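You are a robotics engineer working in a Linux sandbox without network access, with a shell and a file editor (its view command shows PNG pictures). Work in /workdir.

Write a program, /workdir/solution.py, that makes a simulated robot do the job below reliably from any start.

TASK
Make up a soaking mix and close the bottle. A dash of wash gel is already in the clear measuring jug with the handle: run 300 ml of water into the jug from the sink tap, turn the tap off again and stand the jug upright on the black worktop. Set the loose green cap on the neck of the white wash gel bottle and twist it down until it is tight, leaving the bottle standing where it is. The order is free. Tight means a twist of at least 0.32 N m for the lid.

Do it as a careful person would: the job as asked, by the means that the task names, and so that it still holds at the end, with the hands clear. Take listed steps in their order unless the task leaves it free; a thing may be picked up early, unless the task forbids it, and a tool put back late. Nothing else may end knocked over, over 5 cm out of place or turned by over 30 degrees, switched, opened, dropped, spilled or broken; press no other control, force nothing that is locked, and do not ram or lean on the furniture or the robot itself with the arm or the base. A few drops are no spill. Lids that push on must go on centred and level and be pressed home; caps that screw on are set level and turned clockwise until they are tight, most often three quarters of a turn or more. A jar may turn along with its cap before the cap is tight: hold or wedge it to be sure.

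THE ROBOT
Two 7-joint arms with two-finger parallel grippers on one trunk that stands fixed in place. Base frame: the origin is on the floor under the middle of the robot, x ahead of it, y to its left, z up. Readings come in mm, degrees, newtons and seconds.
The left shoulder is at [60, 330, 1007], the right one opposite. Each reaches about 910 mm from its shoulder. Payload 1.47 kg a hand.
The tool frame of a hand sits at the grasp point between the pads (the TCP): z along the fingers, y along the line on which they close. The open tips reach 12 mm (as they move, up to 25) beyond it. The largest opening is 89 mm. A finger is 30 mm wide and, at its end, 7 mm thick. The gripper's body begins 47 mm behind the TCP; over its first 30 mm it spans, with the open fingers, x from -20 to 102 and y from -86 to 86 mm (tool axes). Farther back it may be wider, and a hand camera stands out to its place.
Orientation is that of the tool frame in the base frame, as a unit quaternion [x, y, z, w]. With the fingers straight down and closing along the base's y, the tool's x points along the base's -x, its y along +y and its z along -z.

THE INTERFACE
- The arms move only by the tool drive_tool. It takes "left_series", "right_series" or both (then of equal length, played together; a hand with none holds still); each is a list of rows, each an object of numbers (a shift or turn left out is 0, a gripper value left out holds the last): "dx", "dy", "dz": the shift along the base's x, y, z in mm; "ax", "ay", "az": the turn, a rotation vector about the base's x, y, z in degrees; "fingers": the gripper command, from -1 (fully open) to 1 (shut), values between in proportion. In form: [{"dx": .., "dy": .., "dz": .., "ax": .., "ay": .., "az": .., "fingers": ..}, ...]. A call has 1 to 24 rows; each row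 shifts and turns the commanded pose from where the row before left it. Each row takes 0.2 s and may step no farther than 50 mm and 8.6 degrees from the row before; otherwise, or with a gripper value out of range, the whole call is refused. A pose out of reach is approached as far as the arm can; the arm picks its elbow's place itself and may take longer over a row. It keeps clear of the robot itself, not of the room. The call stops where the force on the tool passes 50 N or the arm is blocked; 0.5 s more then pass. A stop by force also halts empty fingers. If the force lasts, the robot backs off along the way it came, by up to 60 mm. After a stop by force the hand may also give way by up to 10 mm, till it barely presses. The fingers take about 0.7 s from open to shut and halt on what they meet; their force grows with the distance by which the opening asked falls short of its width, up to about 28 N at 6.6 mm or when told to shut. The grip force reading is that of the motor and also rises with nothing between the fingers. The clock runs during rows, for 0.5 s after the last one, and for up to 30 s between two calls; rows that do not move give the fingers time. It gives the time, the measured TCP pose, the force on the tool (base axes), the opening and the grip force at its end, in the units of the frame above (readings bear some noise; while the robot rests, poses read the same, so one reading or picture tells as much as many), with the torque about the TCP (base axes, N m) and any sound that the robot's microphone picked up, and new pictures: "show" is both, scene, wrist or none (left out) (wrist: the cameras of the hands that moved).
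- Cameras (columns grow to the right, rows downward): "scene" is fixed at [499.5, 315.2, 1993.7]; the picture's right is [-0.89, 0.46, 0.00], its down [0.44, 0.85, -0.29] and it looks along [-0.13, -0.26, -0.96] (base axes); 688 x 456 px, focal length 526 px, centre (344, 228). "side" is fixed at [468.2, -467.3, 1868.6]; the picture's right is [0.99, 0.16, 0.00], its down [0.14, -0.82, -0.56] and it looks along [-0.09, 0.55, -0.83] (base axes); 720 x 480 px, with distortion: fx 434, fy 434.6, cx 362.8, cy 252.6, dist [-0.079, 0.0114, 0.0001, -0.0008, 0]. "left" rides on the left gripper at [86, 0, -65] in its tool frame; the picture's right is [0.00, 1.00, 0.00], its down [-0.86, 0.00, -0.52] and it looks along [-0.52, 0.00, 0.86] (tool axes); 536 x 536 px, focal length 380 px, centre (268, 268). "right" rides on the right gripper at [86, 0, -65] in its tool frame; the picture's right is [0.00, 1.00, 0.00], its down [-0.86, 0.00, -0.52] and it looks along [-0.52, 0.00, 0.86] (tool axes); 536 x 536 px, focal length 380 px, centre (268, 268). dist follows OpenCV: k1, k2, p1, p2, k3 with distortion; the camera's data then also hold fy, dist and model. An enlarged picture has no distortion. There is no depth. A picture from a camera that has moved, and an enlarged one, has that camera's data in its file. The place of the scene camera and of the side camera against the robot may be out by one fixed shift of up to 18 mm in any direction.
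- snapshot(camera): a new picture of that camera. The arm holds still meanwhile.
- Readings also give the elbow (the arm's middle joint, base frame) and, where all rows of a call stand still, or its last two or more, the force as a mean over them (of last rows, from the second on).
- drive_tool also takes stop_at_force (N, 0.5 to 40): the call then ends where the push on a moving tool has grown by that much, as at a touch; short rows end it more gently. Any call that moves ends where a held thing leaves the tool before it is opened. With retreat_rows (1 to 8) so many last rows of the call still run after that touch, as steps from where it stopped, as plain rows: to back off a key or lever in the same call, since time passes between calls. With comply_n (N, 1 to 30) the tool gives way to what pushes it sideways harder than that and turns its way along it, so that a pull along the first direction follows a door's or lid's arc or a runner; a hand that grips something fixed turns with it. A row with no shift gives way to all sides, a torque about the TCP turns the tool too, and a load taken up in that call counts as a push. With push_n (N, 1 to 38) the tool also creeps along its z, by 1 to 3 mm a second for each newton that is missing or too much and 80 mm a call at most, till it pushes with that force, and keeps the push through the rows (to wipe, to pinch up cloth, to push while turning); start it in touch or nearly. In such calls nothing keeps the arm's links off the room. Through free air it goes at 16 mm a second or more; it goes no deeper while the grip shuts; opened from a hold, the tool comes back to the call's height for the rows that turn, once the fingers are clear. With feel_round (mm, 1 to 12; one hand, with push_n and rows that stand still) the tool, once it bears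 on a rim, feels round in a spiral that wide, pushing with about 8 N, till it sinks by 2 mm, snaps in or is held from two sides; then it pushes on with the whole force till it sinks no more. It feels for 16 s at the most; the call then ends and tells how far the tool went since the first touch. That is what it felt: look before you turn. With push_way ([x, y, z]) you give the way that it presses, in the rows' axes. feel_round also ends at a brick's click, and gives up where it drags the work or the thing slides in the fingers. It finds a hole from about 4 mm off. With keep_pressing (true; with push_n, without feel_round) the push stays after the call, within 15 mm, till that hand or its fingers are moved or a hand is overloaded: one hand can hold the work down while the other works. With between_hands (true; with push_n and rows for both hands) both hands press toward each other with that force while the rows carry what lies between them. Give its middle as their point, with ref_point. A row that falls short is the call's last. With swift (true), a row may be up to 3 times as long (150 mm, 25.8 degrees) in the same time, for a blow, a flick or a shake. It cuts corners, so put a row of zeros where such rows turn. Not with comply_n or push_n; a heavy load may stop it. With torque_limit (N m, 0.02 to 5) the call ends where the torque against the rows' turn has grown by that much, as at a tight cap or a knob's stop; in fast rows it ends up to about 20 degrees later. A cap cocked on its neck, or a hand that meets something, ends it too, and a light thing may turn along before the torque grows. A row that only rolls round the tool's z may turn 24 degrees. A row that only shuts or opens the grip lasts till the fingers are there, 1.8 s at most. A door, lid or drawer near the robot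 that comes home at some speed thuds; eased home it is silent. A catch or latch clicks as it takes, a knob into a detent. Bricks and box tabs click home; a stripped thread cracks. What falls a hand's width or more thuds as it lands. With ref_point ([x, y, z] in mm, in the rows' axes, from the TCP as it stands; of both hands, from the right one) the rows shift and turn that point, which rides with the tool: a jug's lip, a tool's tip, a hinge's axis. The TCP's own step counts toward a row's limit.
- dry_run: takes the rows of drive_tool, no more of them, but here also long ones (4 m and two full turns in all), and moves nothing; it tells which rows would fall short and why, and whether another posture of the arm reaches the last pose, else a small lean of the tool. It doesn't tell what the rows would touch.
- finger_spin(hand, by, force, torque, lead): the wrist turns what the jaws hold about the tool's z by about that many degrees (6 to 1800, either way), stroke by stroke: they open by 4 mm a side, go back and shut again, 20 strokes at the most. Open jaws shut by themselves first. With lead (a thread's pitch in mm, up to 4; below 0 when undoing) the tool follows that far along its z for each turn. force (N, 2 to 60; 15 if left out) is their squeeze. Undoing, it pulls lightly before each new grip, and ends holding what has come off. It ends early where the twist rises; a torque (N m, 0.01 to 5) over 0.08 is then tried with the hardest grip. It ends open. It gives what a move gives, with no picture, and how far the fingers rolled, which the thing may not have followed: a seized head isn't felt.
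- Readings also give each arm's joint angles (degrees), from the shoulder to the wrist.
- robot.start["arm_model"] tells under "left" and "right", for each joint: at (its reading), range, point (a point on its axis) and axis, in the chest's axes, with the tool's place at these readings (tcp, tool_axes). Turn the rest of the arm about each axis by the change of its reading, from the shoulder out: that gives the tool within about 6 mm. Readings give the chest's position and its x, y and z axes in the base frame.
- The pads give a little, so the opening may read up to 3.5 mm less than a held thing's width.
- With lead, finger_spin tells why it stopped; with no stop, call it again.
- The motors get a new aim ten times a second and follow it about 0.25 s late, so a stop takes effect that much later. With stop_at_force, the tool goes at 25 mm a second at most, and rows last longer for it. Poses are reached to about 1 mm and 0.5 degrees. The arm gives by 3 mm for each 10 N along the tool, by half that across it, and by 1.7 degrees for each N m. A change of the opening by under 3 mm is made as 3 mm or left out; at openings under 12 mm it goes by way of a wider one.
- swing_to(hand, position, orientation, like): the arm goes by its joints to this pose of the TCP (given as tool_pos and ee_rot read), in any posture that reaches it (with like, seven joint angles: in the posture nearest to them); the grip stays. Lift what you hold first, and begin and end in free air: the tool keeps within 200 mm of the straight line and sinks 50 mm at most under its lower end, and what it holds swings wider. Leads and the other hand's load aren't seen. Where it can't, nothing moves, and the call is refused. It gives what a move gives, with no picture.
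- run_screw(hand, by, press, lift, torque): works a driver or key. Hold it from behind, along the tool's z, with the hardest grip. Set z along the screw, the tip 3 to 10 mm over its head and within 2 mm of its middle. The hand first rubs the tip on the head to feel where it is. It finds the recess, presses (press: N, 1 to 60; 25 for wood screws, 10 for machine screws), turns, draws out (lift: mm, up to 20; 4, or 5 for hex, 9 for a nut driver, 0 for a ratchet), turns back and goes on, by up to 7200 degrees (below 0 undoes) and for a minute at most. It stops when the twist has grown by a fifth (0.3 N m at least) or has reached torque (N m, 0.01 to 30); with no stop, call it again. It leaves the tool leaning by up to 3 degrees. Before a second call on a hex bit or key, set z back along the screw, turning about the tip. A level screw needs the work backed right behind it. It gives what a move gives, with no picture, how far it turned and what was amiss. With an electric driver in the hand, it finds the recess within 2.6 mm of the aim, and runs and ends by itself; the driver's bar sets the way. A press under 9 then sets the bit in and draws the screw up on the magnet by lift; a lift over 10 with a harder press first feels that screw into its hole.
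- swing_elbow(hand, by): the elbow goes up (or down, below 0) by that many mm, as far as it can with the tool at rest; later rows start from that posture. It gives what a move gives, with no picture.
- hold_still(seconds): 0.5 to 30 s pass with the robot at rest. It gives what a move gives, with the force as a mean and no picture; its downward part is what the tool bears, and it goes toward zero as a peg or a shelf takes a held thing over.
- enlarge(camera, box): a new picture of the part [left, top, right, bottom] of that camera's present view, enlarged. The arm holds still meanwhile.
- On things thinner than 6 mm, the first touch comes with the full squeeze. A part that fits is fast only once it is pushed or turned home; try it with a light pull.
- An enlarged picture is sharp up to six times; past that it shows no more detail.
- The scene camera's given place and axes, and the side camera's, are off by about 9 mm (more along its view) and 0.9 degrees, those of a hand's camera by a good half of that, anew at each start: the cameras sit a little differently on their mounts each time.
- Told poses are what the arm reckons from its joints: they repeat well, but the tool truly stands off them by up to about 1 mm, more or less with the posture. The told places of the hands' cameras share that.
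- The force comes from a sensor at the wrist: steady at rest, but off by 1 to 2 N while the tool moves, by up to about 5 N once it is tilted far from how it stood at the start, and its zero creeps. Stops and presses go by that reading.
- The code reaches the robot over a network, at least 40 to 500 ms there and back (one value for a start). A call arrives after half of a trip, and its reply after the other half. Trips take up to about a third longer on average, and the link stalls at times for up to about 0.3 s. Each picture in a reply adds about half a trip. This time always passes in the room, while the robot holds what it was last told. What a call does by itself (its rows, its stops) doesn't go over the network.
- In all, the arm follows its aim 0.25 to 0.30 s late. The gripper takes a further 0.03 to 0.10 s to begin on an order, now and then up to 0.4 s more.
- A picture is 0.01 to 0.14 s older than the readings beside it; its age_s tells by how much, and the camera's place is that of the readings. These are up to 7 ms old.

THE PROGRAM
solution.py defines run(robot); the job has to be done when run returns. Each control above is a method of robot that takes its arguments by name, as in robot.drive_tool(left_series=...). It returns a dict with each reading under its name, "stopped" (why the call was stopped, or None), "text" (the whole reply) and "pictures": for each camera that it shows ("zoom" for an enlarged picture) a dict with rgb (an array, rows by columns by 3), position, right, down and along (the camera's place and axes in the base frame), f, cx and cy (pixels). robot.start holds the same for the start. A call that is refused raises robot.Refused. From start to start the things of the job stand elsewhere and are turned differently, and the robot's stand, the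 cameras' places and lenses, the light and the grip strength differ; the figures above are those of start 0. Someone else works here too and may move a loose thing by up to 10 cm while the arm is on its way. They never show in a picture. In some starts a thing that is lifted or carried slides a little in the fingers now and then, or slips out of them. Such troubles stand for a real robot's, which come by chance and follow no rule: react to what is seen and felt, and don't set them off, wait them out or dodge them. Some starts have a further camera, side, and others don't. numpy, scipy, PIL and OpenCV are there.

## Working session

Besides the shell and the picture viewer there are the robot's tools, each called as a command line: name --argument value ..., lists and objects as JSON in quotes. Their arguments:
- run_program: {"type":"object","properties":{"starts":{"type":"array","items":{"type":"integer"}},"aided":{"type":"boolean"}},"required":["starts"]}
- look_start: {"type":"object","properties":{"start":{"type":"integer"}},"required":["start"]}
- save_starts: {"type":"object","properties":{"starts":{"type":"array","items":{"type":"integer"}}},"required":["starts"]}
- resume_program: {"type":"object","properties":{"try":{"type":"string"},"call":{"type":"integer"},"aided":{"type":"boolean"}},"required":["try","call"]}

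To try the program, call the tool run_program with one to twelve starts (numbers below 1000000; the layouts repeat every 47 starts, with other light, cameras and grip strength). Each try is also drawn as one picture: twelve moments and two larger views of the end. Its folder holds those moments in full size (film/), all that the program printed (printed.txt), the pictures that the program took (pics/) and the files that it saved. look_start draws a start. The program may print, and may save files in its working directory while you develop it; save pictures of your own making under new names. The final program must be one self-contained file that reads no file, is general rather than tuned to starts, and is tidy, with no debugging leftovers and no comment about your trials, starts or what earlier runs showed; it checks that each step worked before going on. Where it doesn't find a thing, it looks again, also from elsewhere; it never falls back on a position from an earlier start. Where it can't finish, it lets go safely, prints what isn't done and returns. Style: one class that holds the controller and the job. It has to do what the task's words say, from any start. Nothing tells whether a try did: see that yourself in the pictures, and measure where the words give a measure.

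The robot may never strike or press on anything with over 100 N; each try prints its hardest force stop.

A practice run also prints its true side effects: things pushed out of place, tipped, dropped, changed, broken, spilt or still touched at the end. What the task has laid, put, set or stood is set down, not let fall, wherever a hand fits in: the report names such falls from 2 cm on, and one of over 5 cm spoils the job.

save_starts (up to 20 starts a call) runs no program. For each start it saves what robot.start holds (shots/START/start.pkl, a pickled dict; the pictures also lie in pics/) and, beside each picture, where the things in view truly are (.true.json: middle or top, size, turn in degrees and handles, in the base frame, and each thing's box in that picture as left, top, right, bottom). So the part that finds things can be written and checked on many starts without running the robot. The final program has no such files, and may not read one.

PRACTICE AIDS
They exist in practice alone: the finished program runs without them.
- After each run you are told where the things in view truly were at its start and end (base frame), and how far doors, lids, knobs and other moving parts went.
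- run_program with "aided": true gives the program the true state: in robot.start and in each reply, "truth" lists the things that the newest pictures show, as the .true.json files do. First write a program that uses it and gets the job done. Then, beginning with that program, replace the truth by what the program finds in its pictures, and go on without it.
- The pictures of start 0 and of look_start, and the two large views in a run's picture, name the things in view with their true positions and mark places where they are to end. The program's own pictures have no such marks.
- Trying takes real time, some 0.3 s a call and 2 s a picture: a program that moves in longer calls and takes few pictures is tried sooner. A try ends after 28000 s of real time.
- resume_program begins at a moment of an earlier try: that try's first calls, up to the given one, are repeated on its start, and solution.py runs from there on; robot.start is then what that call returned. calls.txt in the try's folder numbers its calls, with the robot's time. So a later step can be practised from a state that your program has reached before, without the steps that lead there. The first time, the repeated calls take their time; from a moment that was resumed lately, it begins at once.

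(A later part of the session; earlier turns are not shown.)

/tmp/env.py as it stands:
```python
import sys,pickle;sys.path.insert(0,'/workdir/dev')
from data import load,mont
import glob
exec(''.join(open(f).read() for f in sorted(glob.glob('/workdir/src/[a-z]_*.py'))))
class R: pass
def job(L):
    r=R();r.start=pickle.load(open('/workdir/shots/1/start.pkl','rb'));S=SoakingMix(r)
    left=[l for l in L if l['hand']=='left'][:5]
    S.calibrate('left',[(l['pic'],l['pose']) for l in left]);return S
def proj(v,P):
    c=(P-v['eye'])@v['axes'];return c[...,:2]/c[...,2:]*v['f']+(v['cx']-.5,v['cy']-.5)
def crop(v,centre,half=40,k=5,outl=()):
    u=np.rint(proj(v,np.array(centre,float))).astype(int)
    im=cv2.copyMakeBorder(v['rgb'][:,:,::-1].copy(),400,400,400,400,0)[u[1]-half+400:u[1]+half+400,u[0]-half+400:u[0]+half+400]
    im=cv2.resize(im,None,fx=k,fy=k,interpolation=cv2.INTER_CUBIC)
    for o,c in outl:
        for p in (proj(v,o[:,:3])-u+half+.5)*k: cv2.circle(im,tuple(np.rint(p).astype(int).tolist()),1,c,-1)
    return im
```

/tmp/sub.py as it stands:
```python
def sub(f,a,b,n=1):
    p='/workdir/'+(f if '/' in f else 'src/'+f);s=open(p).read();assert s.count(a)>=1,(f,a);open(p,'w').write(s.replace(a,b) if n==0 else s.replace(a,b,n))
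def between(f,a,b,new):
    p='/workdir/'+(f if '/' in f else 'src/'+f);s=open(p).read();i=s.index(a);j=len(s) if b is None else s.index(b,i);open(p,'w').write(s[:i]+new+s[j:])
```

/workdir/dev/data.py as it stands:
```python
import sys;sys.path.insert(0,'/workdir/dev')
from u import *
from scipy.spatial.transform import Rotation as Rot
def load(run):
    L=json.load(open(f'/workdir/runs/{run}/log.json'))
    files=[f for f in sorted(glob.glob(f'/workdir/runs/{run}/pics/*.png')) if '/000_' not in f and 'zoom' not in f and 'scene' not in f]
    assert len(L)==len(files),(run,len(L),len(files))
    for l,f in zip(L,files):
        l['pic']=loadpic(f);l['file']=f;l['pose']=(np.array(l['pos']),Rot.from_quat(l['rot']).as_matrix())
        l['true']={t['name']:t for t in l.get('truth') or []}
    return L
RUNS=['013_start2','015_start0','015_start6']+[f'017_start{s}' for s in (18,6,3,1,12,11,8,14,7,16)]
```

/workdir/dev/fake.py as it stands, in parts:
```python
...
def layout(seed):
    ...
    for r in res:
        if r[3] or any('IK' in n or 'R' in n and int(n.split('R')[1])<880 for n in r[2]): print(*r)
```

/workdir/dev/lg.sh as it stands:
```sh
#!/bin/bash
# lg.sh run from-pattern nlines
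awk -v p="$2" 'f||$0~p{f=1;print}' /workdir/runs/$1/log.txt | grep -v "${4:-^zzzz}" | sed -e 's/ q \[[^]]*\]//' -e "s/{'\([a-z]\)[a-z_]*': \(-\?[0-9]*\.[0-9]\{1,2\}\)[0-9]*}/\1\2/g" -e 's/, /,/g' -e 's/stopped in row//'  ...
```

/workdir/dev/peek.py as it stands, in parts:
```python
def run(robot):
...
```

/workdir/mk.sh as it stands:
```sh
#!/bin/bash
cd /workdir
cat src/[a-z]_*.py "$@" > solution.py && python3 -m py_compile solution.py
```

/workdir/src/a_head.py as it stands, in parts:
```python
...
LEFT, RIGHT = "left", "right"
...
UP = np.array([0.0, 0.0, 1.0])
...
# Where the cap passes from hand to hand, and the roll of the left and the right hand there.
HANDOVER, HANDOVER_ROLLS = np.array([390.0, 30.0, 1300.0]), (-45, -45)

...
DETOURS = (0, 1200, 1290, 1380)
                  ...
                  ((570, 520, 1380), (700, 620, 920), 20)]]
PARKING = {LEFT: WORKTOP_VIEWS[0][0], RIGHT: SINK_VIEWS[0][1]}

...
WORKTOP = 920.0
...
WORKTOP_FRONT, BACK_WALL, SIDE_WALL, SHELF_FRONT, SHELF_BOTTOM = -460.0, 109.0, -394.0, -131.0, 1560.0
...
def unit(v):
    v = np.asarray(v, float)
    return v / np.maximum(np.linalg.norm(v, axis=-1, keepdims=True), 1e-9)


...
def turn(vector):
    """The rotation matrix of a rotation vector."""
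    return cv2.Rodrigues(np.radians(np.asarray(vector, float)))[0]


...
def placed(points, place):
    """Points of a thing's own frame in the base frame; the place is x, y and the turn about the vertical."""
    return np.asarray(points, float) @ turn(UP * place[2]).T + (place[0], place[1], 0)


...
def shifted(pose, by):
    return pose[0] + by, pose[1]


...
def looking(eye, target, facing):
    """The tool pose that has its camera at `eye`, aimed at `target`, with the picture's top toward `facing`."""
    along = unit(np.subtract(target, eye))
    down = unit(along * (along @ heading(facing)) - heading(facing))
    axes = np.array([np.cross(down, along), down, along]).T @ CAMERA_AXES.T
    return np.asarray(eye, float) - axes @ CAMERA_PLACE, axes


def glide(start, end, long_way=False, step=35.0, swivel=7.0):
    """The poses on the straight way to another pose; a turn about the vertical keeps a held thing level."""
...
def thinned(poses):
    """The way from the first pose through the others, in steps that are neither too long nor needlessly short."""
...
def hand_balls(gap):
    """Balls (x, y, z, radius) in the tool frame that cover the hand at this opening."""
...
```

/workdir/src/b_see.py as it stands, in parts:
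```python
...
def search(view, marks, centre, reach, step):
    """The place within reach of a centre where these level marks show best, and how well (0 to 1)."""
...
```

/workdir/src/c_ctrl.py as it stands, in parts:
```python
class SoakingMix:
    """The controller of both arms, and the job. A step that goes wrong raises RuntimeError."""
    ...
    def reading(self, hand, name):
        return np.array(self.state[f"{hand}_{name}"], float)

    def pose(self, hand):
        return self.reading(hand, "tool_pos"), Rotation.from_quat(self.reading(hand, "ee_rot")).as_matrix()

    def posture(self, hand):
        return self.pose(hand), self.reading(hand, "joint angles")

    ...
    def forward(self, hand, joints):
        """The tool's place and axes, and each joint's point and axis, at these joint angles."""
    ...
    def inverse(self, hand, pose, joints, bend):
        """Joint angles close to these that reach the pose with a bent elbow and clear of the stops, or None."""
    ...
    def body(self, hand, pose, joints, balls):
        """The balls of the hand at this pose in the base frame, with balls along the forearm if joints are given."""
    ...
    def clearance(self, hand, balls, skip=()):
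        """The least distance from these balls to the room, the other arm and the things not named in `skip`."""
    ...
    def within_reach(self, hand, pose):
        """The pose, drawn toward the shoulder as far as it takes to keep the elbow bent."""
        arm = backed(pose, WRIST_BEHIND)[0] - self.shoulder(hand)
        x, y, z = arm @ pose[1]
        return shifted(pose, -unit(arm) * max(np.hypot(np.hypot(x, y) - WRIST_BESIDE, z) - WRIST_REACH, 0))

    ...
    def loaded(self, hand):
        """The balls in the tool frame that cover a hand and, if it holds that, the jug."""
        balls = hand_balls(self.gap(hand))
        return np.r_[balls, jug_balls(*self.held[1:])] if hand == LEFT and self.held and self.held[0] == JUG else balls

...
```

View /tmp/m.png

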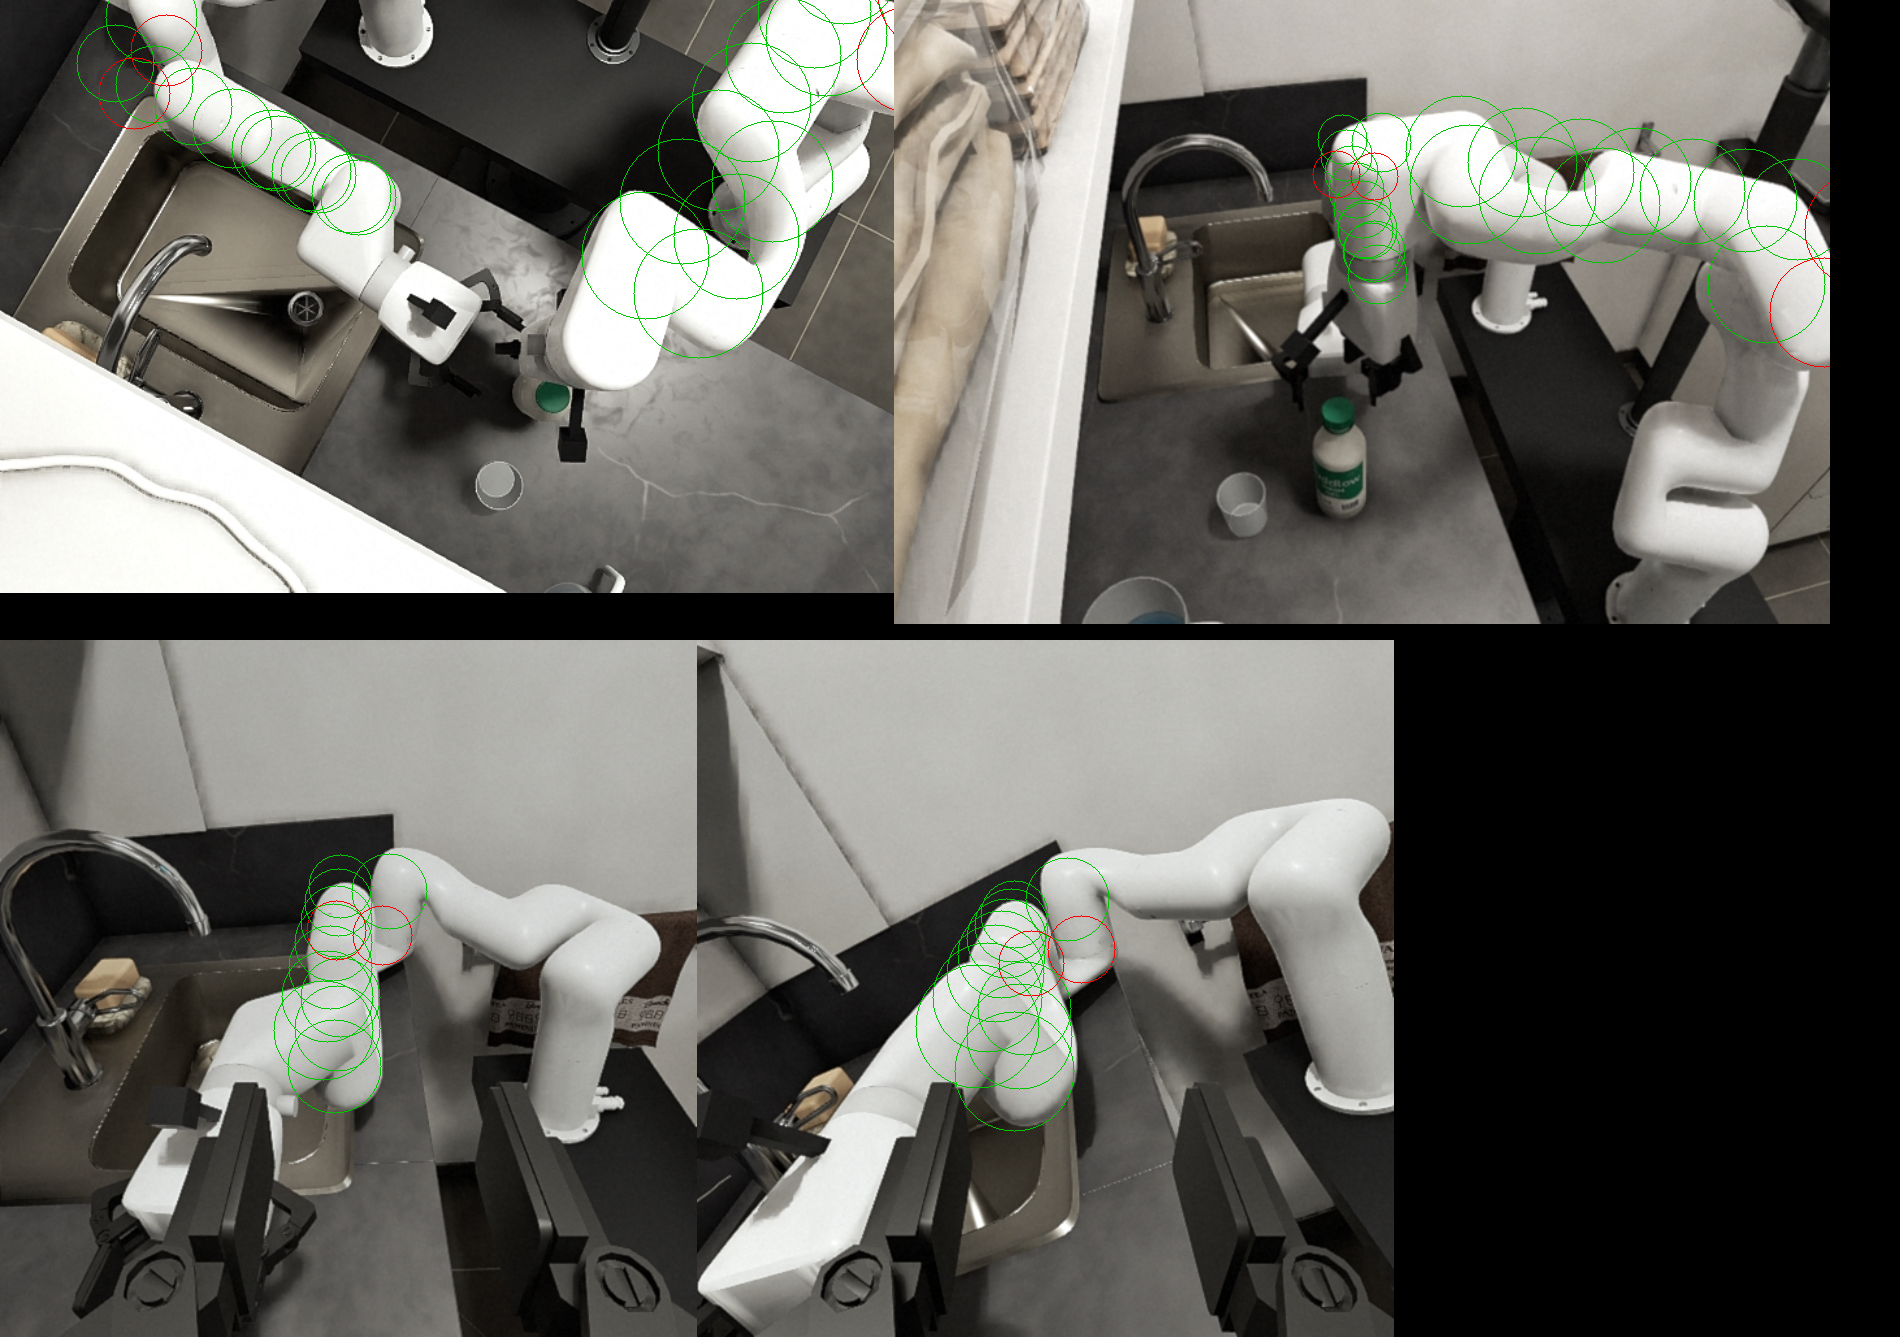

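```bash
cd /workdir && cat > /tmp/ed.py <<'E'
exec(open('/tmp/sub.py').read())
between('c_ctrl.py','    def body(self','    def clearance','''    def body(self, hand, pose, joints, balls):
        """The balls of the hand at this pose in the base frame, with those of forearm and elbow if joints are given."""
        balls = np.c_[pose[0] + balls[:, :3] @ pose[1].T, balls[:, 3]]
        if joints is None:
            return balls
        _, _, points, axes = self.forward(hand, joints)
        forearm = points[3] - points[4]
        along, outward = unit(axes[4] * (axes[4] @ forearm)), 1 if hand == LEFT else -1
        centres = points[4] + FOREARM[:, :4] @ (along, forearm, outward * axes[5], outward * axes[3])
        return np.r_[balls, np.c_[centres, FOREARM[:, 4]]]

''')
between('a_head.py','# The arm: the least bend','# In the tool frame: the middle','''# The arm: the least bend of the elbow in a plan and in a move, the wrist's place behind and beside the TCP and its
# easy reach, and balls that cover forearm and elbow (from the wrist: along the forearm's axis, as a share of the way
# to the elbow, outward along the wrist's axis and along the elbow's, and the radius).
PLANNED_BEND, LEAST_BEND = 42.0, 28.0
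WRIST_BEHIND, WRIST_BESIDE, WRIST_REACH = 247.0, 76.0, 628.0
FOREARM = np.array([(along, 0, 0, 0, 50) for along in range(0, 343, 57)]
                   + [(along, 0, 50, 0, 50) for along in (0, 60, 120)]
                   + [(0, 1, 0, 0, 60), (0, 1, 0, 82, 54), (275, 0, 0, 82, 54)])

''')
E
python3 /tmp/ed.py && ./mk.sh dev/log.py && OMP_NUM_THREADS=1 timeout 570 python3 dev/fake.py 0 120 2>&1 | cut -c1-420 | tail -22
```

```text
[('jug t40', 120), ('turn t0 s100', 74), ('held', 70), ('cap t0', 63), ('cap t15', 30), ('palm t12 s84', 29), ('cap t25', 21), ('turn t15 s100', 19), ('turn t25 s70', 10), ('palm t22 s49', 7), ('palm t32 s84', 6), ('palm t22 s84', 6), ('turn t25 s45', 5), ('turn t25 s100', 5), ('turn t15 s70', 4), ('cap t45', 3), ('turn t35 s70', 3), ('cap t35', 3), ('palm t12 s49', 2)]
dist [ 813.3  982.  1579.4 1975. ] cpu [ 4.    9.14 13.4 ]
5 {'tap': [840, -176], 'cap': [620, 400], 'jug': [783, 82, 65], 'bot': [735, 198], 'cup': [885, 351]} ['jug t40', 'cap t25', 'turn t25 s45', 'palm t32 s84 R857'] [] 987 11.8
21 {'tap': [740, -176], 'cap': [520, 400], 'jug': [415, 230, -113], 'bot': [583, 315], 'cup': [672, 224]} ['jug t40', 'cap t0', 'turn t0 s100', 'palm t12 s84 R831'] [] 1657 7.0
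25 {'tap': [790, -276], 'cap': [570, 300], 'jug': [437, 15, 96], 'bot': [701, 153], 'cup': [799, 62]} ['jug t40', 'cap t25', 'turn t25 s70', 'palm t22 s49 R803'] [] 878 11.4
38 {'tap': [740, -226], 'cap': [520, 350], 'jug': [437, 167, 48], 'bot': [656, 66], 'cup': [766, 203]} ['jug t40', 'cap t25', 'turn t25 s100', 'palm t22 s84 R717'] [] 895 10.1
41 {'tap': [790, -176], 'cap': [570, 400], 'jug': [771, 259, -159], 'bot': [648, 168], 'cup': [632, 276]} ['jug t40', 'cap t15', 'turn t15 s100', 'palm t12 s84 R771'] [] 1609 8.4
46 {'tap': [790, -176], 'cap': [570, 400], 'jug': [420, 125, 44], 'bot': [707, 136], 'cup': [748, 326]} ['jug t40', 'cap t25', 'turn t25 s70', 'palm t22 s49 R798'] [] 827 11.9
59 {'tap': [840, -226], 'cap': [620, 350], 'jug': [480, 211, -27], 'bot': [677, 97], 'cup': [757, 283]} ['jug t40', 'cap t25', 'turn t25 s70', 'palm t22 s84 R751'] [] 998 9.5
88 {'tap': [790, -276], 'cap': [570, 300], 'jug': [497, 156, 18], 'bot': [718, 136], 'cup': [647, 255]} ['jug t40', 'cap t35', 'turn t25 s45', 'palm t32 s84 R807'] [] 1013 13.4
95 {'tap': [790, -226], 'cap': [570, 350], 'jug': [571, 114, 147], 'bot': [429, 461], 'cup': [768, 173]} ['jug t40', 'cap t0', 'turn t0 s100', 'palm t12 s84 R873'] [] 858 6.3
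98 {'tap': [790, -176], 'cap': [570, 400], 'jug': [503, 150, -124], 'bot': [388, 206], 'cup': [671, 234]} ['jug t40', 'cap t0', 'turn t0 s100', 'held'] ['clear_hands: the right hand finds no free way'] 1667 3.9
99 {'tap': [840, -226], 'cap': [620, 350], 'jug': [577, 211, -44], 'bot': [701, 67], 'cup': [689, 257]} ['jug t40', 'cap t25', 'turn t35 s70', 'palm t32 s84 R754'] [] 959 11.1
103 {'tap': [790, -276], 'cap': [570, 300], 'jug': [477, 6, 130], 'bot': [680, 44], 'cup': [635, 196]} ['jug t40', 'cap t25', 'turn t25 s45', 'palm t32 s84 R725'] [] 826 10.9
113 {'tap': [740, -276], 'cap': [520, 300], 'jug': [399, -1, 40], 'bot': [491, 434], 'cup': [654, 68]} ['jug t40', 'cap t0', 'turn t0 s100', 'palm t12 s84 R877'] [] 778 6.0
116 {'tap': [740, -276], 'cap': [520, 300], 'jug': [462, 72, -66], 'bot': [392, 413], 'cup': [800, 30]} ['jug t40', 'cap t0', 'turn t0 s100', 'palm t12 s84 R815'] [] 795 6.4
118 {'tap': [790, -176], 'cap': [570, 400], 'jug': [756, 126, -102], 'bot': [566, 115], 'cup': [762, 365]} ['jug t40', 'cap t0', 'turn t0 s100', 'palm t12 s84 R674'] ['clear_hands: the right hand finds no free way'] 1803 9.1
```

```bash
cd /workdir && cat > /tmp/v.py <<'E'
import sys;sys.argv=['x'];__name__='x'
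exec(open('/workdir/dev/fake.py').read())
class F(Fake):
    def park(s,hand):
        try: super().park(hand)
        except RuntimeError:
            post=s.posture(hand);goal=looking(*PARKING[hand]);balls=s.loaded(hand)
            print('FAIL',hand,post[0][0].round(),post[1].round(),'other',s.pose(LEFT)[0].round(),s.reading(LEFT,'joint angles').round(),'ends',[s.clearance(hand,s.body(hand,*e,balls)) for e in (post,(goal,None))])
            for lw,h in itertools.product((False,True),DETOURS):
                st,en=[shifted(p,UP*max(h-p[0][2],0)) for p in (post[0],goal)]
                poses=glide(st,en,lw)
                if h: poses=thinned([post[0]]+[s.within_reach(hand,p) for p in glide(post[0],st)+poses+glide(en,goal)]+[goal])
                q=post[1];out=[]
                for p in poses:
                    q=s.inverse(hand,p,q,LEAST_BEND)
                    if q is None: out.append('IK');break
                    b=s.body(hand,p,q,balls);c=[s.clearance(hand,x[None]) for x in b];out.append('%d@%d'%(min(c),np.argmin(c)-len(b)))
                print(lw,h,' '.join(out[:40]))
            raise SystemExit
for seed in (98,118):
    try: F(layout(seed),seed%20).run()
    except SystemExit: pass
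E
python3 /tmp/v.py | cut -c1-260
```

```text
FAIL right [ 686. -288. 1038.] [ 35.  23. -56. 105.  90.  75. -39.] other [ 386.  382. 1318.] [ 19. -43. -13. 105. -14.  82.   4.] ends [np.float64(41.79456238044336), np.float64(59.81212811899576)]
False 0 46@-40 46@-40 46@-40 40@-1 18@-1 9@-1 4@-1 1@-1 0@-1 0@-1
False 1200 45@-26 47@-40 47@-40 47@-40 47@-40 46@-40 46@-40 39@-1 15@-1 4@-1 -1@-1 -6@-1
False 1290 45@-26 47@-40 47@-40 47@-40 47@-40 47@-40 47@-40 46@-40 46@-40 48@-40 21@-1 4@-1 -4@-1 -11@-1
False 1380 46@-26 47@-40 47@-40 47@-40 47@-40 47@-40 47@-40 47@-40 47@-40 43@-6 43@-6 44@-6 44@-6 31@-1 10@-1 -11@-1 -18@-1
True 0 44@-26 47@-26 51@-26 55@-26 59@-26 52@-44 40@-44 29@-44 18@-44 9@-44 2@-44 -2@-44 -8@-42 -18@-42 -25@-42 IK
True 1200 45@-26 47@-40 47@-40 47@-40 52@-39 54@-39 56@-39 59@-39 62@-39 65@-38 64@-44 57@-44 50@-44 44@-44 37@-44 31@-44 26@-44 22@-44 20@-44 20@-44 20@-44 22@-44 23@-44 24@-14 23@-14 25@-14 26@-42 27@-42 IK
True 1290 45@-26 47@-40 47@-40 47@-40 47@-40 47@-40 47@-40 63@-40 82@-40 71@-1 56@-1 61@-1 68@-1 76@-2 82@-2 88@-2 94@-2 91@-44 88@-44 84@-44 82@-44 80@-44 78@-16 76@-16 71@-44 64@-44 60@-44 60@-44 62@-14 62@-42 60@-42 62@-42 IK
True 1380 46@-26 47@-40 47@-40 47@-40 47@-40 47@-40 47@-40 47@-40 47@-40 53@-42 51@-42 53@-42 64@-27 63@-27 62@-27 61@-27 61@-27 60@-27 60@-27 59@-27 58@-27 58@-27 57@-27 51@-42 54@-42 67@-42 65@-41 65@-40 63@-40 74@-40 84@-40 93@-40 102@-40 103@-6 100@-6 103@
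FAIL right [ 686. -288. 1038.] [ 35.  23. -56. 105.  90.  75. -39.] other [ 386.  382. 1318.] [ 53. -50. -22. 103. -36.  92.  22.] ends [np.float64(41.79456238044336), np.float64(59.81212811899576)]
False 0 46@-40 46@-40 46@-40 40@-1 18@-1 9@-1 4@-1 1@-1 0@-1 0@-1
False 1200 45@-26 47@-40 47@-40 47@-40 47@-40 46@-40 46@-40 39@-1 15@-1 4@-1 -1@-1 -6@-1
False 1290 45@-26 47@-40 47@-40 47@-40 47@-40 47@-40 47@-40 46@-40 46@-40 48@-40 21@-1 4@-1 -4@-1 -11@-1
False 1380 46@-26 47@-40 47@-40 47@-40 47@-40 47@-40 47@-40 47@-40 47@-40 43@-6 43@-6 44@-6 44@-6 31@-1 10@-1 -11@-1 -18@-1
True 0 44@-26 47@-26 51@-26 55@-26 59@-26 52@-44 40@-44 29@-44 18@-44 9@-44 2@-44 -2@-44 -8@-42 -18@-42 -25@-42 IK
True 1200 45@-26 47@-40 47@-40 47@-40 52@-39 54@-39 56@-39 59@-39 62@-39 65@-38 64@-44 57@-44 50@-44 44@-44 37@-44 31@-44 26@-44 22@-44 20@-44 20@-44 20@-44 22@-44 23@-44 24@-14 23@-14 25@-14 26@-42 27@-42 IK
True 1290 45@-26 47@-40 47@-40 47@-40 47@-40 47@-40 47@-40 63@-40 82@-40 71@-1 56@-1 61@-1 68@-1 76@-2 82@-2 88@-2 94@-2 91@-44 88@-44 84@-44 82@-44 80@-44 78@-16 76@-16 71@-44 64@-44 60@-44 60@-44 62@-14 62@-42 60@-42 62@-42 IK
True 1380 46@-26 47@-40 47@-40 47@-40 47@-40 47@-40 47@-40 47@-40 47@-40 53@-42 51@-42 53@-42 64@-27 63@-27 62@-27 61@-27 61@-27 60@-27 60@-27 59@-27 58@-27 58@-27 57@-27 51@-42 54@-42 67@-42 65@-41 65@-40 63@-40 74@-40 84@-40 93@-40 102@-40 103@-6 100@-6 103@
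```

```bash
cd /workdir && cat > /tmp/v.py <<'E'
exec(open('/tmp/env.py').read())
import re
r=R();r.start=pickle.load(open('/workdir/shots/19/start.pkl','rb'));S=SoakingMix(r)
for d in sorted(glob.glob('/workdir/runs/02[5-8]_*')+glob.glob('/workdir/runs/03[01]_*')):
    t=open(d+'/log.txt').read()
    m=re.search(r"'tap': (\[[^]]*\])",t)
    if not m: continue
    tap=np.array(eval(m.group(1)));worst={}
    for l in t.splitlines():
        m=re.match(r' *([\d.]+) ([lr]) n=\d+.*? (\[[^]]*\]) F .* q (\[[^]]*\])',l)
        if not m: continue
        h=LEFT if m.group(2)=='l' else RIGHT;q=np.array(eval(m.group(4)),float);p,a,_,_=S.forward(h,q)
        b=S.body(h,(p,a),q,hand_balls(80))[-13:]
        x,y,z=((b[:,:3]-placed((0,0,0),tap))@turn(UP*tap[2])).T
        for k,c in (('wall',y-SIDE_WALL),('top',np.hypot(np.maximum(WORKTOP_FRONT-x,0),np.maximum(z-WORKTOP,0)))):
            c=(c-b[:,3]).min()
            if c<worst.get(k,(999,))[0]: worst[k]=(round(c),m.group(1),h[0],p.round().astype(int).tolist())
    print(d[-13:],tap[:2].round(),worst)
E
python3 /tmp/v.py | cut -c1-200
```

```text
ns/025_start0 [ 743. -225.] {'wall': (91, '12.9', 'r', [545, -381, 1316]), 'top': (220, '45.7', 'l', [517, 346, 942])}
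s/025_start18 [ 793. -225.] {'wall': (22, '1.8', 'r', [397, -548, 1233]), 'top': (172, '48.6', 'l', [566, 356, 950])}
ns/025_start2 [ 792. -226.] {'wall': (93, '14.9', 'r', [548, -380, 1316]), 'top': (116, '55.0', 'l', [560, 354, 950])}
ns/025_start3 [ 739. -175.] {'wall': (48, '15.8', 'r', [549, -376, 1310]), 'top': (195, '56.9', 'l', [517, 405, 949])}
s/026_start10 [ 794. -276.] {'wall': (94, '45.1', 'r', [690, -383, 1037]), 'top': (-15, '226.4', 'r', [488, 322, 1030])}
s/026_start11 [ 743. -273.] {'wall': (-15, '298.0', 'r', [349, -67, 1027]), 'top': (35, '298.0', 'r', [349, -67, 1027])}
s/026_start12 [ 792. -227.] {'wall': (90, '48.9', 'r', [688, -339, 1036]), 'top': (77, '336.1', 'r', [666, 329, 1038])}
s/026_start13 [ 790. -226.] {'wall': (88, '40.1', 'r', [688, -342, 1041]), 'top': (74, '226.4', 'r', [468, 208, 1024])}
s/026_start14 [ 737. -274.] {'wall': (92, '41.1', 'r', [635, -387, 1039]), 'top': (71, '271.2', 'r', [600, 126, 1029])}
s/026_start18 [ 794. -225.] {'wall': (21, '0.9', 'r', [397, -548, 1233]), 'top': (122, '116.3', 'r', [725, -275, 1006])}
ns/026_start4 [ 840. -278.] {'wall': (87, '42.3', 'r', [738, -390, 1045]), 'top': (116, '99.5', 'r', [769, -337, 1002])}
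ns/026_start5 [ 792. -276.] {'wall': (89, '48.5', 'r', [686, -392, 1040]), 'top': (71, '309.1', 'r', [521, 162, 1030])}
ns/026_start6 [ 790. -176.] {'wall': (49, '12.3', 'r', [548, -379, 1313]), 'top': (120, '125.7', 'r', [718, -233, 1002])}
ns/026_start7 [ 743. -276.] {'wall': (90, '43.8', 'r', [640, -392, 1044]), 'top': (131, '95.2', 'r', [674, -330, 1005])}
ns/026_start8 [ 792. -225.] {'wall': (93, '53.3', 'r', [688, -334, 1035]), 'top': (75, '222.8', 'r', [580, 50, 1031])}
ns/026_start9 [ 790. -179.] {'wall': (50, '264.8', 'r', [545, -383, 1315]), 'top': (71, '255.9', 'r', [434, 344, 1034])}
ns/027_start0 [ 743. -226.] {'wall': (92, '37.6', 'r', [638, -338, 1032]), 'top': (132, '41.0', 'r', [671, -283, 1004])}
ns/027_start4 [ 840. -278.] {'wall': (88, '42.2', 'r', [737, -390, 1040]), 'top': (116, '91.6', 'r', [769, -337, 1002])}
ns/027_start9 [ 790. -178.] {'wall': (57, '36.7', 'r', [546, -368, 1314]), 'top': (119, '87.3', 'r', [718, -238, 998])}
ns/028_start4 [ 840. -278.] {'wall': (88, '42.0', 'r', [737, -390, 1040]), 'top': (26, '214.3', 'r', [505, 287, 1032])}
s/028_start47 [ 737. -227.] {'wall': (89, '42.1', 'r', [634, -343, 1042]), 'top': (63, '309.5', 'r', [426, 270, 1027])}
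s/028_start48 [ 796. -231.] {'wall': (92, '38.3', 'r', [691, -338, 1041]), 'top': (123, '116.1', 'r', [725, -291, 1004])}
s/028_start49 [ 791. -226.] {'wall': (80, '272.0', 'r', [546, -378, 1316]), 'top': (62, '193.5', 'r', [565, 266, 1031])}
s/028_start50 [ 740. -178.] {'wall': (48, '14.0', 'r', [549, -381, 1312]), 'top': (130, '73.9', 'r', [668, -233, 1001])}
s/028_start53 [ 793. -175.] {'wall': (50, '145.1', 'r', [546, -376, 1314]), 'top': (125, '117.7', 'r', [724, -240, 1005])}
s/028_start54 [ 742. -277.] {'wall': (90, '39.2', 'r', [638, -394, 1041]), 'top': (111, '272.8', 'r', [428, 432, 1022])}
s/028_start57 [ 792. -275.] {'wall': (86, '35.7', 'r', [685, -394, 1044]), 'top': (59, '202.6', 'r', [536, 385, 1031])}
s/028_start62 [ 843. -274.] {'wall': (87, '37.3', 'r', [738, -388, 1040]), 'top': (67, '190.2', 'r', [464, 211, 1028])}
s/028_start63 [ 740. -277.] {'wall': (94, '41.3', 'r', [635, -390, 1036]), 'top': (57, '214.2', 'r', [593, 261, 1033])}
s/028_start64 [ 790. -274.] {'wall': (89, '43.1', 'r', [683, -388, 1032]), 'top': (20, '214.6', 'r', [453, 297, 1037])}
s/028_start66 [ 739. -276.] {'wall': (95, '40.1', 'r', [634, -387, 1038]), 'top': (131, '92.7', 'r', [667, -334, 1001])}
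s/030_start50 [ 740. -177.] {'wall': (47, '13.9', 'r', [549, -381, 1312]), 'top': (130, '146.7', 'r', [671, -241, 1005])}
s/030_start52 [ 787. -274.] {'wall': (87, '38.3', 'r', [682, -392, 1043]), 'top': (122, '94.1', 'r', [715, -340, 999])}
s/030_start55 [ 794. -226.] {'wall': (90, '36.5', 'r', [685, -338, 1037]), 'top': (126, '68.6', 'r', [725, -295, 1005])}
s/030_start60 [ 794. -227.] {'wall': (93, '41.5', 'r', [690, -337, 1039]), 'top': (123, '98.9', 'r', [720, -275, 1003])}
s/031_start66 [ 739. -277.] {'wall': (101, '434.2', 'r', [477, 68, 1046]), 'top': (-6, '434.2', 'r', [477, 68, 1046])}
```

```bash
cd /workdir && sed -i 's/RIGHT: SINK_VIEWS\[0\]\[1\]}/RIGHT: SINK_VIEWS[0][0]}/' src/a_head.py && sed -i "s/ or 'R' in n and int(n.split('R')\[1\])<880//" dev/fake.py && OMP_NUM_THREADS=1 timeout 575 python3 dev/fake.py 60 190 2>&1 | cut -c1-420 | tail -12
```

```text
[('jug t40', 130), ('turn t0 s100', 80), ('held', 78), ('cap t0', 66), ('palm t12 s84', 33), ('cap t15', 30), ('cap t25', 24), ('turn t15 s100', 14), ('turn t25 s70', 9), ('cap t35', 9), ('turn t35 s70', 7), ('turn t25 s45', 7), ('turn t15 s70', 6), ('palm t32 s84', 6), ('palm t22 s84', 6), ('turn t25 s100', 4), ('palm t22 s49', 2), ('palm t32 s49', 2), ('turn t15 s45', 1), ('cap t45', 1), ('palm t12 s49', 1), ('turn
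dist [ 825.7  977.  1456.  1975. ] cpu [ 3.3  9.9 36.5]
132 {'tap': [840, -276], 'cap': [620, 300], 'jug': [520, 125, -106], 'bot': [763, 2], 'cup': [840, 185]} ['jug t40', 'cap t45'] ["close_bottle: the left hand cannot turn at the bottle's neck", 'Not done: the cap'] 907 36.5
```

```bash
cd /workdir && FLIP="(390,30,1300),(-45,-45)" OMP_NUM_THREADS=1 timeout 575 python3 dev/fake.py 0 80 2>&1 | cut -c1-420 | tail -12;  dev/lg.sh 028_start57 '>> tighten_' 60 'locate\|settled' | sed -e "s/('measuring ju'[^)]*)//"  -e "s/('sink tap'[^)]*)//" | cut -c1-150; grep "PIC" runs/028_start57/log.txt | tail -4 | sed -e "s/('measuring ju'[^)]*)//"  -e "s/('sink tap'[^)]*)//"
```

```text
[('jug t40', 80), ('flipped', 75), ('held', 49), ('cap t0', 46), ('turn t0 s100', 44), ('cap t15', 28), ('cap t25', 15), ('palm t12 s84', 15), ('turn t15 s100', 11), ('turn t25 s70', 10), ('palm t22 s49', 4), ('turn t15 s70', 4), ('cap t45', 3), ('turn t25 s45', 3), ('palm t22 s84', 3), ('palm t12 s49', 2), ('palm t32 s84', 2), ('turn t15 s45', 1), ('turn t35 s70', 1), ('turn t25 s100', 1)]
dist [ 797.5  963.5 1553.6 1804. ] cpu [ 3.5  10.45 15.  ]
10 {'tap': [840, -176], 'cap': [620, 400], 'jug': [498, 163, -22], 'bot': [631, 261], 'cup': [799, 154]} ['jug t40', 'cap t15'] ['close_bottle: the right hand finds no free way', 'close_bottle: no grip on the cap takes it to the bottle', 'clear_hands: the right hand finds no free way', 'Not done: the cap'] 1519 3.4
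21 {'tap': [740, -176], 'cap': [520, 400], 'jug': [415, 230, -113], 'bot': [583, 315], 'cup': [672, 224]} ['jug t40', 'cap t0'] ['close_bottle: the right hand finds no free way', 'close_bottle: no grip on the cap takes it to the bottle', 'Not done: the cap'] 1657 2.4
41 {'tap': [790, -176], 'cap': [570, 400], 'jug': [771, 259, -159], 'bot': [648, 168], 'cup': [632, 276]} ['jug t40', 'cap t15'] ['close_bottle: the right hand finds no free way', 'close_bottle: no grip on the cap takes it to the bottle', 'clear_hands: the right hand finds no free way', 'Not done: the cap'] 1609 4.3
50 {'tap': [840, -176], 'cap': [620, 400], 'jug': [765, 181, 170], 'bot': [513, 380], 'cup': [611, 268]} ['jug t40', 'cap t0'] ['close_bottle: the right hand finds no free way', 'close_bottle: no grip on the cap takes it to the bottle', 'clear_hands: the right hand finds no free way', 'Not done: the cap'] 1084 2.3
51 {'tap': [790, -176], 'cap': [570, 400], 'jug': [510, 121, -100], 'bot': [655, 193], 'cup': [806, 314]} ['jug t40', 'cap t15'] ['close_bottle: the right hand finds no free way', 'close_bottle: the left hand finds no free way', 'clear_hands: the right hand finds no free way', 'Not done: the cap'] 831 2.6
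>> tighten_gripped
>> run_cap_down
 208.9 l n=1 f-0.17 [546.3,389.4,1133.3] F [-0.1,0.3,0.5] T [-0.05,-0.01,0.0] g 52.5 0.2 
 209.7 l n=1 [546.3,389.4,1133.3] F [-0.2,0.5,0.4] T [-0.08,-0.03,0.0] g 52.5 0.1 
 211.2 l n=1 f1.0 [546.4,389.3,1133.4] F [-0.2,0.3,0.3] T [-0.07,-0.03,0.01] g 37.1 28.3 
 212.2 l n=2 [546.4,389.3,1133.4] F [-0.5,0.0,6.2] T [-0.09,0.07,0.02] g 37.1 27.8 
 217.4 l n=23 t0.12 [546.5,389.3,1132.4] F [0.3,0.2,4.6] T [-0.02,0.03,0.03] g 37.1 28.3 
 218.9 l n=1 [546.7,389.4,1132.8] F [0.4,0.1,-1.3] T [-0.06,-0.04,0.0] g 37.1 27.9 
 220.7 l n=1 f-0.17 [546.8,389.7,1132.7] F [-0.2,0.3,0.4] T [-0.06,-0.04,-0.01] g 52.5 0.1 
 223.9 l n=13 [546.1,389.3,1132.9] F [-0.2,0.2,0.3] T [-0.04,-0.03,0.0] g 52.5 0.2 
 224.7 l n=1 [546.1,390.3,1133.7] F [-0.1,0.4,0.3] T [-0.06,-0.02,0.0] g 52.5 0.1 
 226.4 l n=1 f1.0 [546.5,390.2,1133.8] F [0.6,0.5,0.3] T [-0.05,-0.04,0.0] g 37.4 27.7 
 227.4 l n=2 [546.5,390.2,1133.8] F [0.3,0.6,6.2] T [-0.03,0.13,-0.01] g 37.4 28.1 
 233.4 l n=23 t0.12 [547.5,389.4,1132.8] F [-0.1,-0.3,4.1] T [0.17,-0.26,0.02] g 37.4 28.0 
 234.2 l n=1 [547.9,389.4,1132.9] F [-0.2,-0.2,0.3] T [0.16,-0.31,0.03] g 37.4 27.6 
 235.1 l n=1 f-0.17 [546.8,389.9,1133.5] F [-0.1,0.3,0.2] T [-0.04,-0.02,0.0] g 51.4 0.0 
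 238.3 l n=13 [546.8,388.8,1133.9] F [0.0,0.1,0.5] T [-0.03,0.0,0.0] g 51.4 0.0 
 239.8 l n=1 f1.0 [546.7,389.0,1133.9] F [-0.3,0.4,0.5] T [-0.03,-0.01,0.01] g 37.4 28.0 
 240.8 l n=2 [546.6,389.0,1133.9] F [-0.9,-0.2,6.5] T [-0.02,0.08,0.0] g 37.4 28.2 
 243.9 l n=23 t0.12 [546.7,389.3,1133.4] F [0.8,0.8,0.6] T [0.04,-0.02,-0.17] g 37.4 28.6 STOP 13 the torque grew by the amount asked; the commanded p
 244.9 l n=2 [546.8,389.5,1133.3] F [0.0,0.6,5.1] T [0.09,0.07,-0.18] g 37.4 28.1 
 245.8 l n=12 t0.12 [546.5,389.4,1133.3] F [0.5,1.6,0.8] T [-0.06,0.0,-0.22] g 37.4 27.9 STOP 2 the torque grew by the amount asked; the commanded pos
<< run_cap_down True cpu 0.1 water 299.3
 246.8 l n=1 f-0.17 [546.6,389.3,1133.2] F [-0.3,0.4,0.4] T [-0.06,-0.04,-0.01] g 51.4 0.1 
 248.8 l n=7 [546.6,389.4,1133.3] F [-0.2,0.2,0.3] T [-0.04,-0.04,0.0] g 51.4 0.1 
 249.8 l n=1 f1.0 [546.9,389.3,1133.4] F [0.0,0.1,0.4] T [-0.07,-0.03,0.01] g 37.4 27.7 
 wrench 0.020 [-0.16 -0.04 0.44]
 251.6 l n=1 [546.7,388.8,1133.5] F [-0.4,-1.1,0.2] T [-0.07,-0.05,0.27] g 37.4 27.7 
 wrench 0.240 [-0.08 -1.46 0.3 ]
 253.5 l n=1 [546.6,388.9,1133.4] F [-0.7,-2.2,0.4] T [-0.06,-0.03,0.37] g 37.4 28.5 
 wrench 0.309 [-0.55 -2.32 0.33]
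 255.3 l n=1 [546.7,388.8,1133.4] F [-0.4,-1.9,0.2] T [-0.02,-0.01,0.42] g 37.4 28.4 
 wrench 0.380 [-0.56 -1.72 0.3 ]
 257.2 l n=1 [546.6,388.9,1133.4] F [-1.0,-2.4,0.4] T [-0.06,0.02,0.5] g 37.4 28.0 
 wrench 0.449 [-0.99 -2.5 0.43]
 259.0 l n=1 [546.4,388.7,1133.5] F [-1.5,-2.3,1.2] T [-0.05,0.16,0.58] g 37.4 27.4 
 wrench 0.540 [-1.33 -2.61 0.8 ]
 261.1 l n=1 f-0.17 [546.6,389.3,1133.5] F [-0.2,0.3,0.3] T [-0.05,-0.03,0.01] g 52.5 0.1 
 wrench -0.000 [-0.17 0.27 0.36]
<< tighten_gripped 0.5395891103527496 cpu 0.2 water 299.3
 262.9 l n=1 f-0.18 [546.6,389.2,1133.5] F [-0.2,0.4,0.3] T [-0.06,-0.03,0.01] g 52.5 0.0 
 264.2 l n=3 [547.5,389.8,1174.0] F [-0.2,0.0,0.3] T [0.0,-0.04,0.0] g 52.5 0.0 
 265.4 r n=1 f-1.0 [536.0,386.4,1031.8] F [-1.0,0.2,0.3] T [-0.02,0.03,-0.09] g 88.9 0.0 
 267.1 r n=5 [468.6,369.8,1033.4] F [-1.2,0.2,-0.1] T [-0.01,-0.02,-0.09] g 88.9 0.1 
 PIC 46 [,('wash gel bot',[547.0,389.0,1019.0],57.0,0),('lid',[547.0,389.0,1114.0],-149.0,0)]
<< close_bottle None cpu 7.0 water 299.3
>> clear_hands
 270.6 l n=8 [385.8,381.5,1317.2] F [0.0,1.0,1.4] T [-0.15,0.16,-0.1] g 52.5 0.0 
 276.1 r n=23 [546.1,-377.4,1316.2] F [-0.7,0.1,0.0] T [-0.01,-0.07,-0.05] g 88.9 0.1 
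<< clear_hands None cpu 0.0 water 299.3
   PIC 43 [, ('wash gel bot', [546.0, 389.0, 1019.0], 57.0, 0), ('lid', [546.0, 389.0, 1116.0], 115.0, 0), ]
   PIC 44 [, ('wash gel bot', [546.0, 389.0, 1019.0], 57.0, 0), ('lid', [546.0, 389.0, 1116.0], 115.0, 0)]
   PIC 45 [, ('wash gel bot', [546.0, 389.0, 1019.0], 58.0, 0), ('lid', [546.0, 389.0, 1117.0], 116.0, 0)]
   PIC 46 [, ('wash gel bot', [547.0, 389.0, 1019.0], 57.0, 0), ('lid', [547.0, 389.0, 1114.0], -149.0, 0)]
```

```bash
cd /workdir && sed -i 's/HANDOVER, HANDOVER_ROLLS = np.array(\[390.0, 30.0, 1300.0\])/HANDOVER, HANDOVER_ROLLS = np.array([400.0, 130.0, 1300.0])/' src/a_head.py && FLIP="(400,130,1300),(-45,-45)" OMP_NUM_THREADS=1 timeout 575 python3 dev/fake.py 0 100 2>&1 | cut -c1-420 | tail -12
```

```text
13 {'tap': [840, -176], 'cap': [620, 400], 'jug': [486, 115, 18], 'bot': [683, 339], 'cup': [771, 137]} ['jug t40', 'cap t45', 'IK!move/withdraw', 'flipped', 'cap t15', 'turn t15 s70', 'palm t12 s49 R915'] [] 1185 6.4
15 {'tap': [840, -176], 'cap': [620, 400], 'jug': [787, 149, -97], 'bot': [617, 510], 'cup': [699, 360]} ['jug t40', 'cap t15'] ['close_bottle: the right hand finds no free way', 'close_bottle: no grip on the cap takes it to the bottle', 'clear_hands: the right hand finds no free way', 'Not done: the cap'] 969 2.9
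21 {'tap': [740, -176], 'cap': [520, 400], 'jug': [415, 230, -113], 'bot': [583, 315], 'cup': [672, 224]} ['jug t40', 'cap t0'] ['close_bottle: the right hand finds no free way', 'close_bottle: no grip on the cap takes it to the bottle', 'clear_hands: the right hand finds no free way', 'Not done: the cap'] 1657 2.8
31 {'tap': [790, -176], 'cap': [570, 400], 'jug': [772, 131, 33], 'bot': [724, 406], 'cup': [609, 234]} ['jug t40', 'cap t25'] ['close_bottle: the right hand finds no free way', 'close_bottle: no grip on the cap takes it to the bottle', 'clear_hands: the right hand finds no free way', 'Not done: the cap'] 1097 4.3
35 {'tap': [740, -226], 'cap': [520, 350], 'jug': [519, 211, 161], 'bot': [364, 49], 'cup': [640, 310]} ['jug t40', 'cap t0', 'turn t0 s100', 'held'] ['close_bottle: the right hand finds no free way'] 1678 6.7
41 {'tap': [790, -176], 'cap': [570, 400], 'jug': [771, 259, -159], 'bot': [648, 168], 'cup': [632, 276]} ['jug t40', 'cap t15'] ['close_bottle: the right hand finds no free way', 'close_bottle: no grip on the cap takes it to the bottle', 'clear_hands: the right hand finds no free way', 'Not done: the cap'] 1609 3.6
50 {'tap': [840, -176], 'cap': [620, 400], 'jug': [765, 181, 170], 'bot': [513, 380], 'cup': [611, 268]} ['jug t40', 'cap t0'] ['close_bottle: the right hand finds no free way', 'close_bottle: no grip on the cap takes it to the bottle', 'clear_hands: the right hand finds no free way', 'Not done: the cap'] 1084 1.9
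51 {'tap': [790, -176], 'cap': [570, 400], 'jug': [510, 121, -100], 'bot': [655, 193], 'cup': [806, 314]} ['jug t40', 'cap t15'] ['close_bottle: the right hand finds no free way', 'close_bottle: the left hand finds no free way', 'clear_hands: the right hand finds no free way', 'Not done: the cap'] 831 2.1
55 {'tap': [840, -176], 'cap': [620, 400], 'jug': [740, 138, -13], 'bot': [544, 464], 'cup': [694, 279]} ['jug t40', 'cap t15'] ['close_bottle: the right hand finds no free way', 'close_bottle: no grip on the cap takes it to the bottle', 'clear_hands: the right hand finds no free way', 'Not done: the cap'] 926 2.0
71 {'tap': [840, -276], 'cap': [620, 300], 'jug': [646, 125, 49], 'bot': [501, 19], 'cup': [763, 76]} ['jug t40', 'cap t0', 'turn t0 s100', 'held'] ['close_bottle: the right hand finds no free way'] 1607 3.3
82 {'tap': [840, -176], 'cap': [620, 400], 'jug': [773, 114, 173], 'bot': [573, 507], 'cup': [664, 203]} ['jug t40', 'cap t0'] ['close_bottle: the right hand finds no free way', 'close_bottle: no grip on the cap takes it to the bottle', 'clear_hands: the right hand finds no free way', 'Not done: the cap'] 1381 1.9
98 {'tap': [790, -176], 'cap': [570, 400], 'jug': [503, 150, -124], 'bot': [388, 206], 'cup': [671, 234]} ['jug t40', 'cap t0'] ['close_bottle: the right hand finds no free way', 'close_bottle: no grip on the cap takes it to the bottle', 'clear_hands: the right hand finds no free way', 'Not done: the cap'] 1667 1.9
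```

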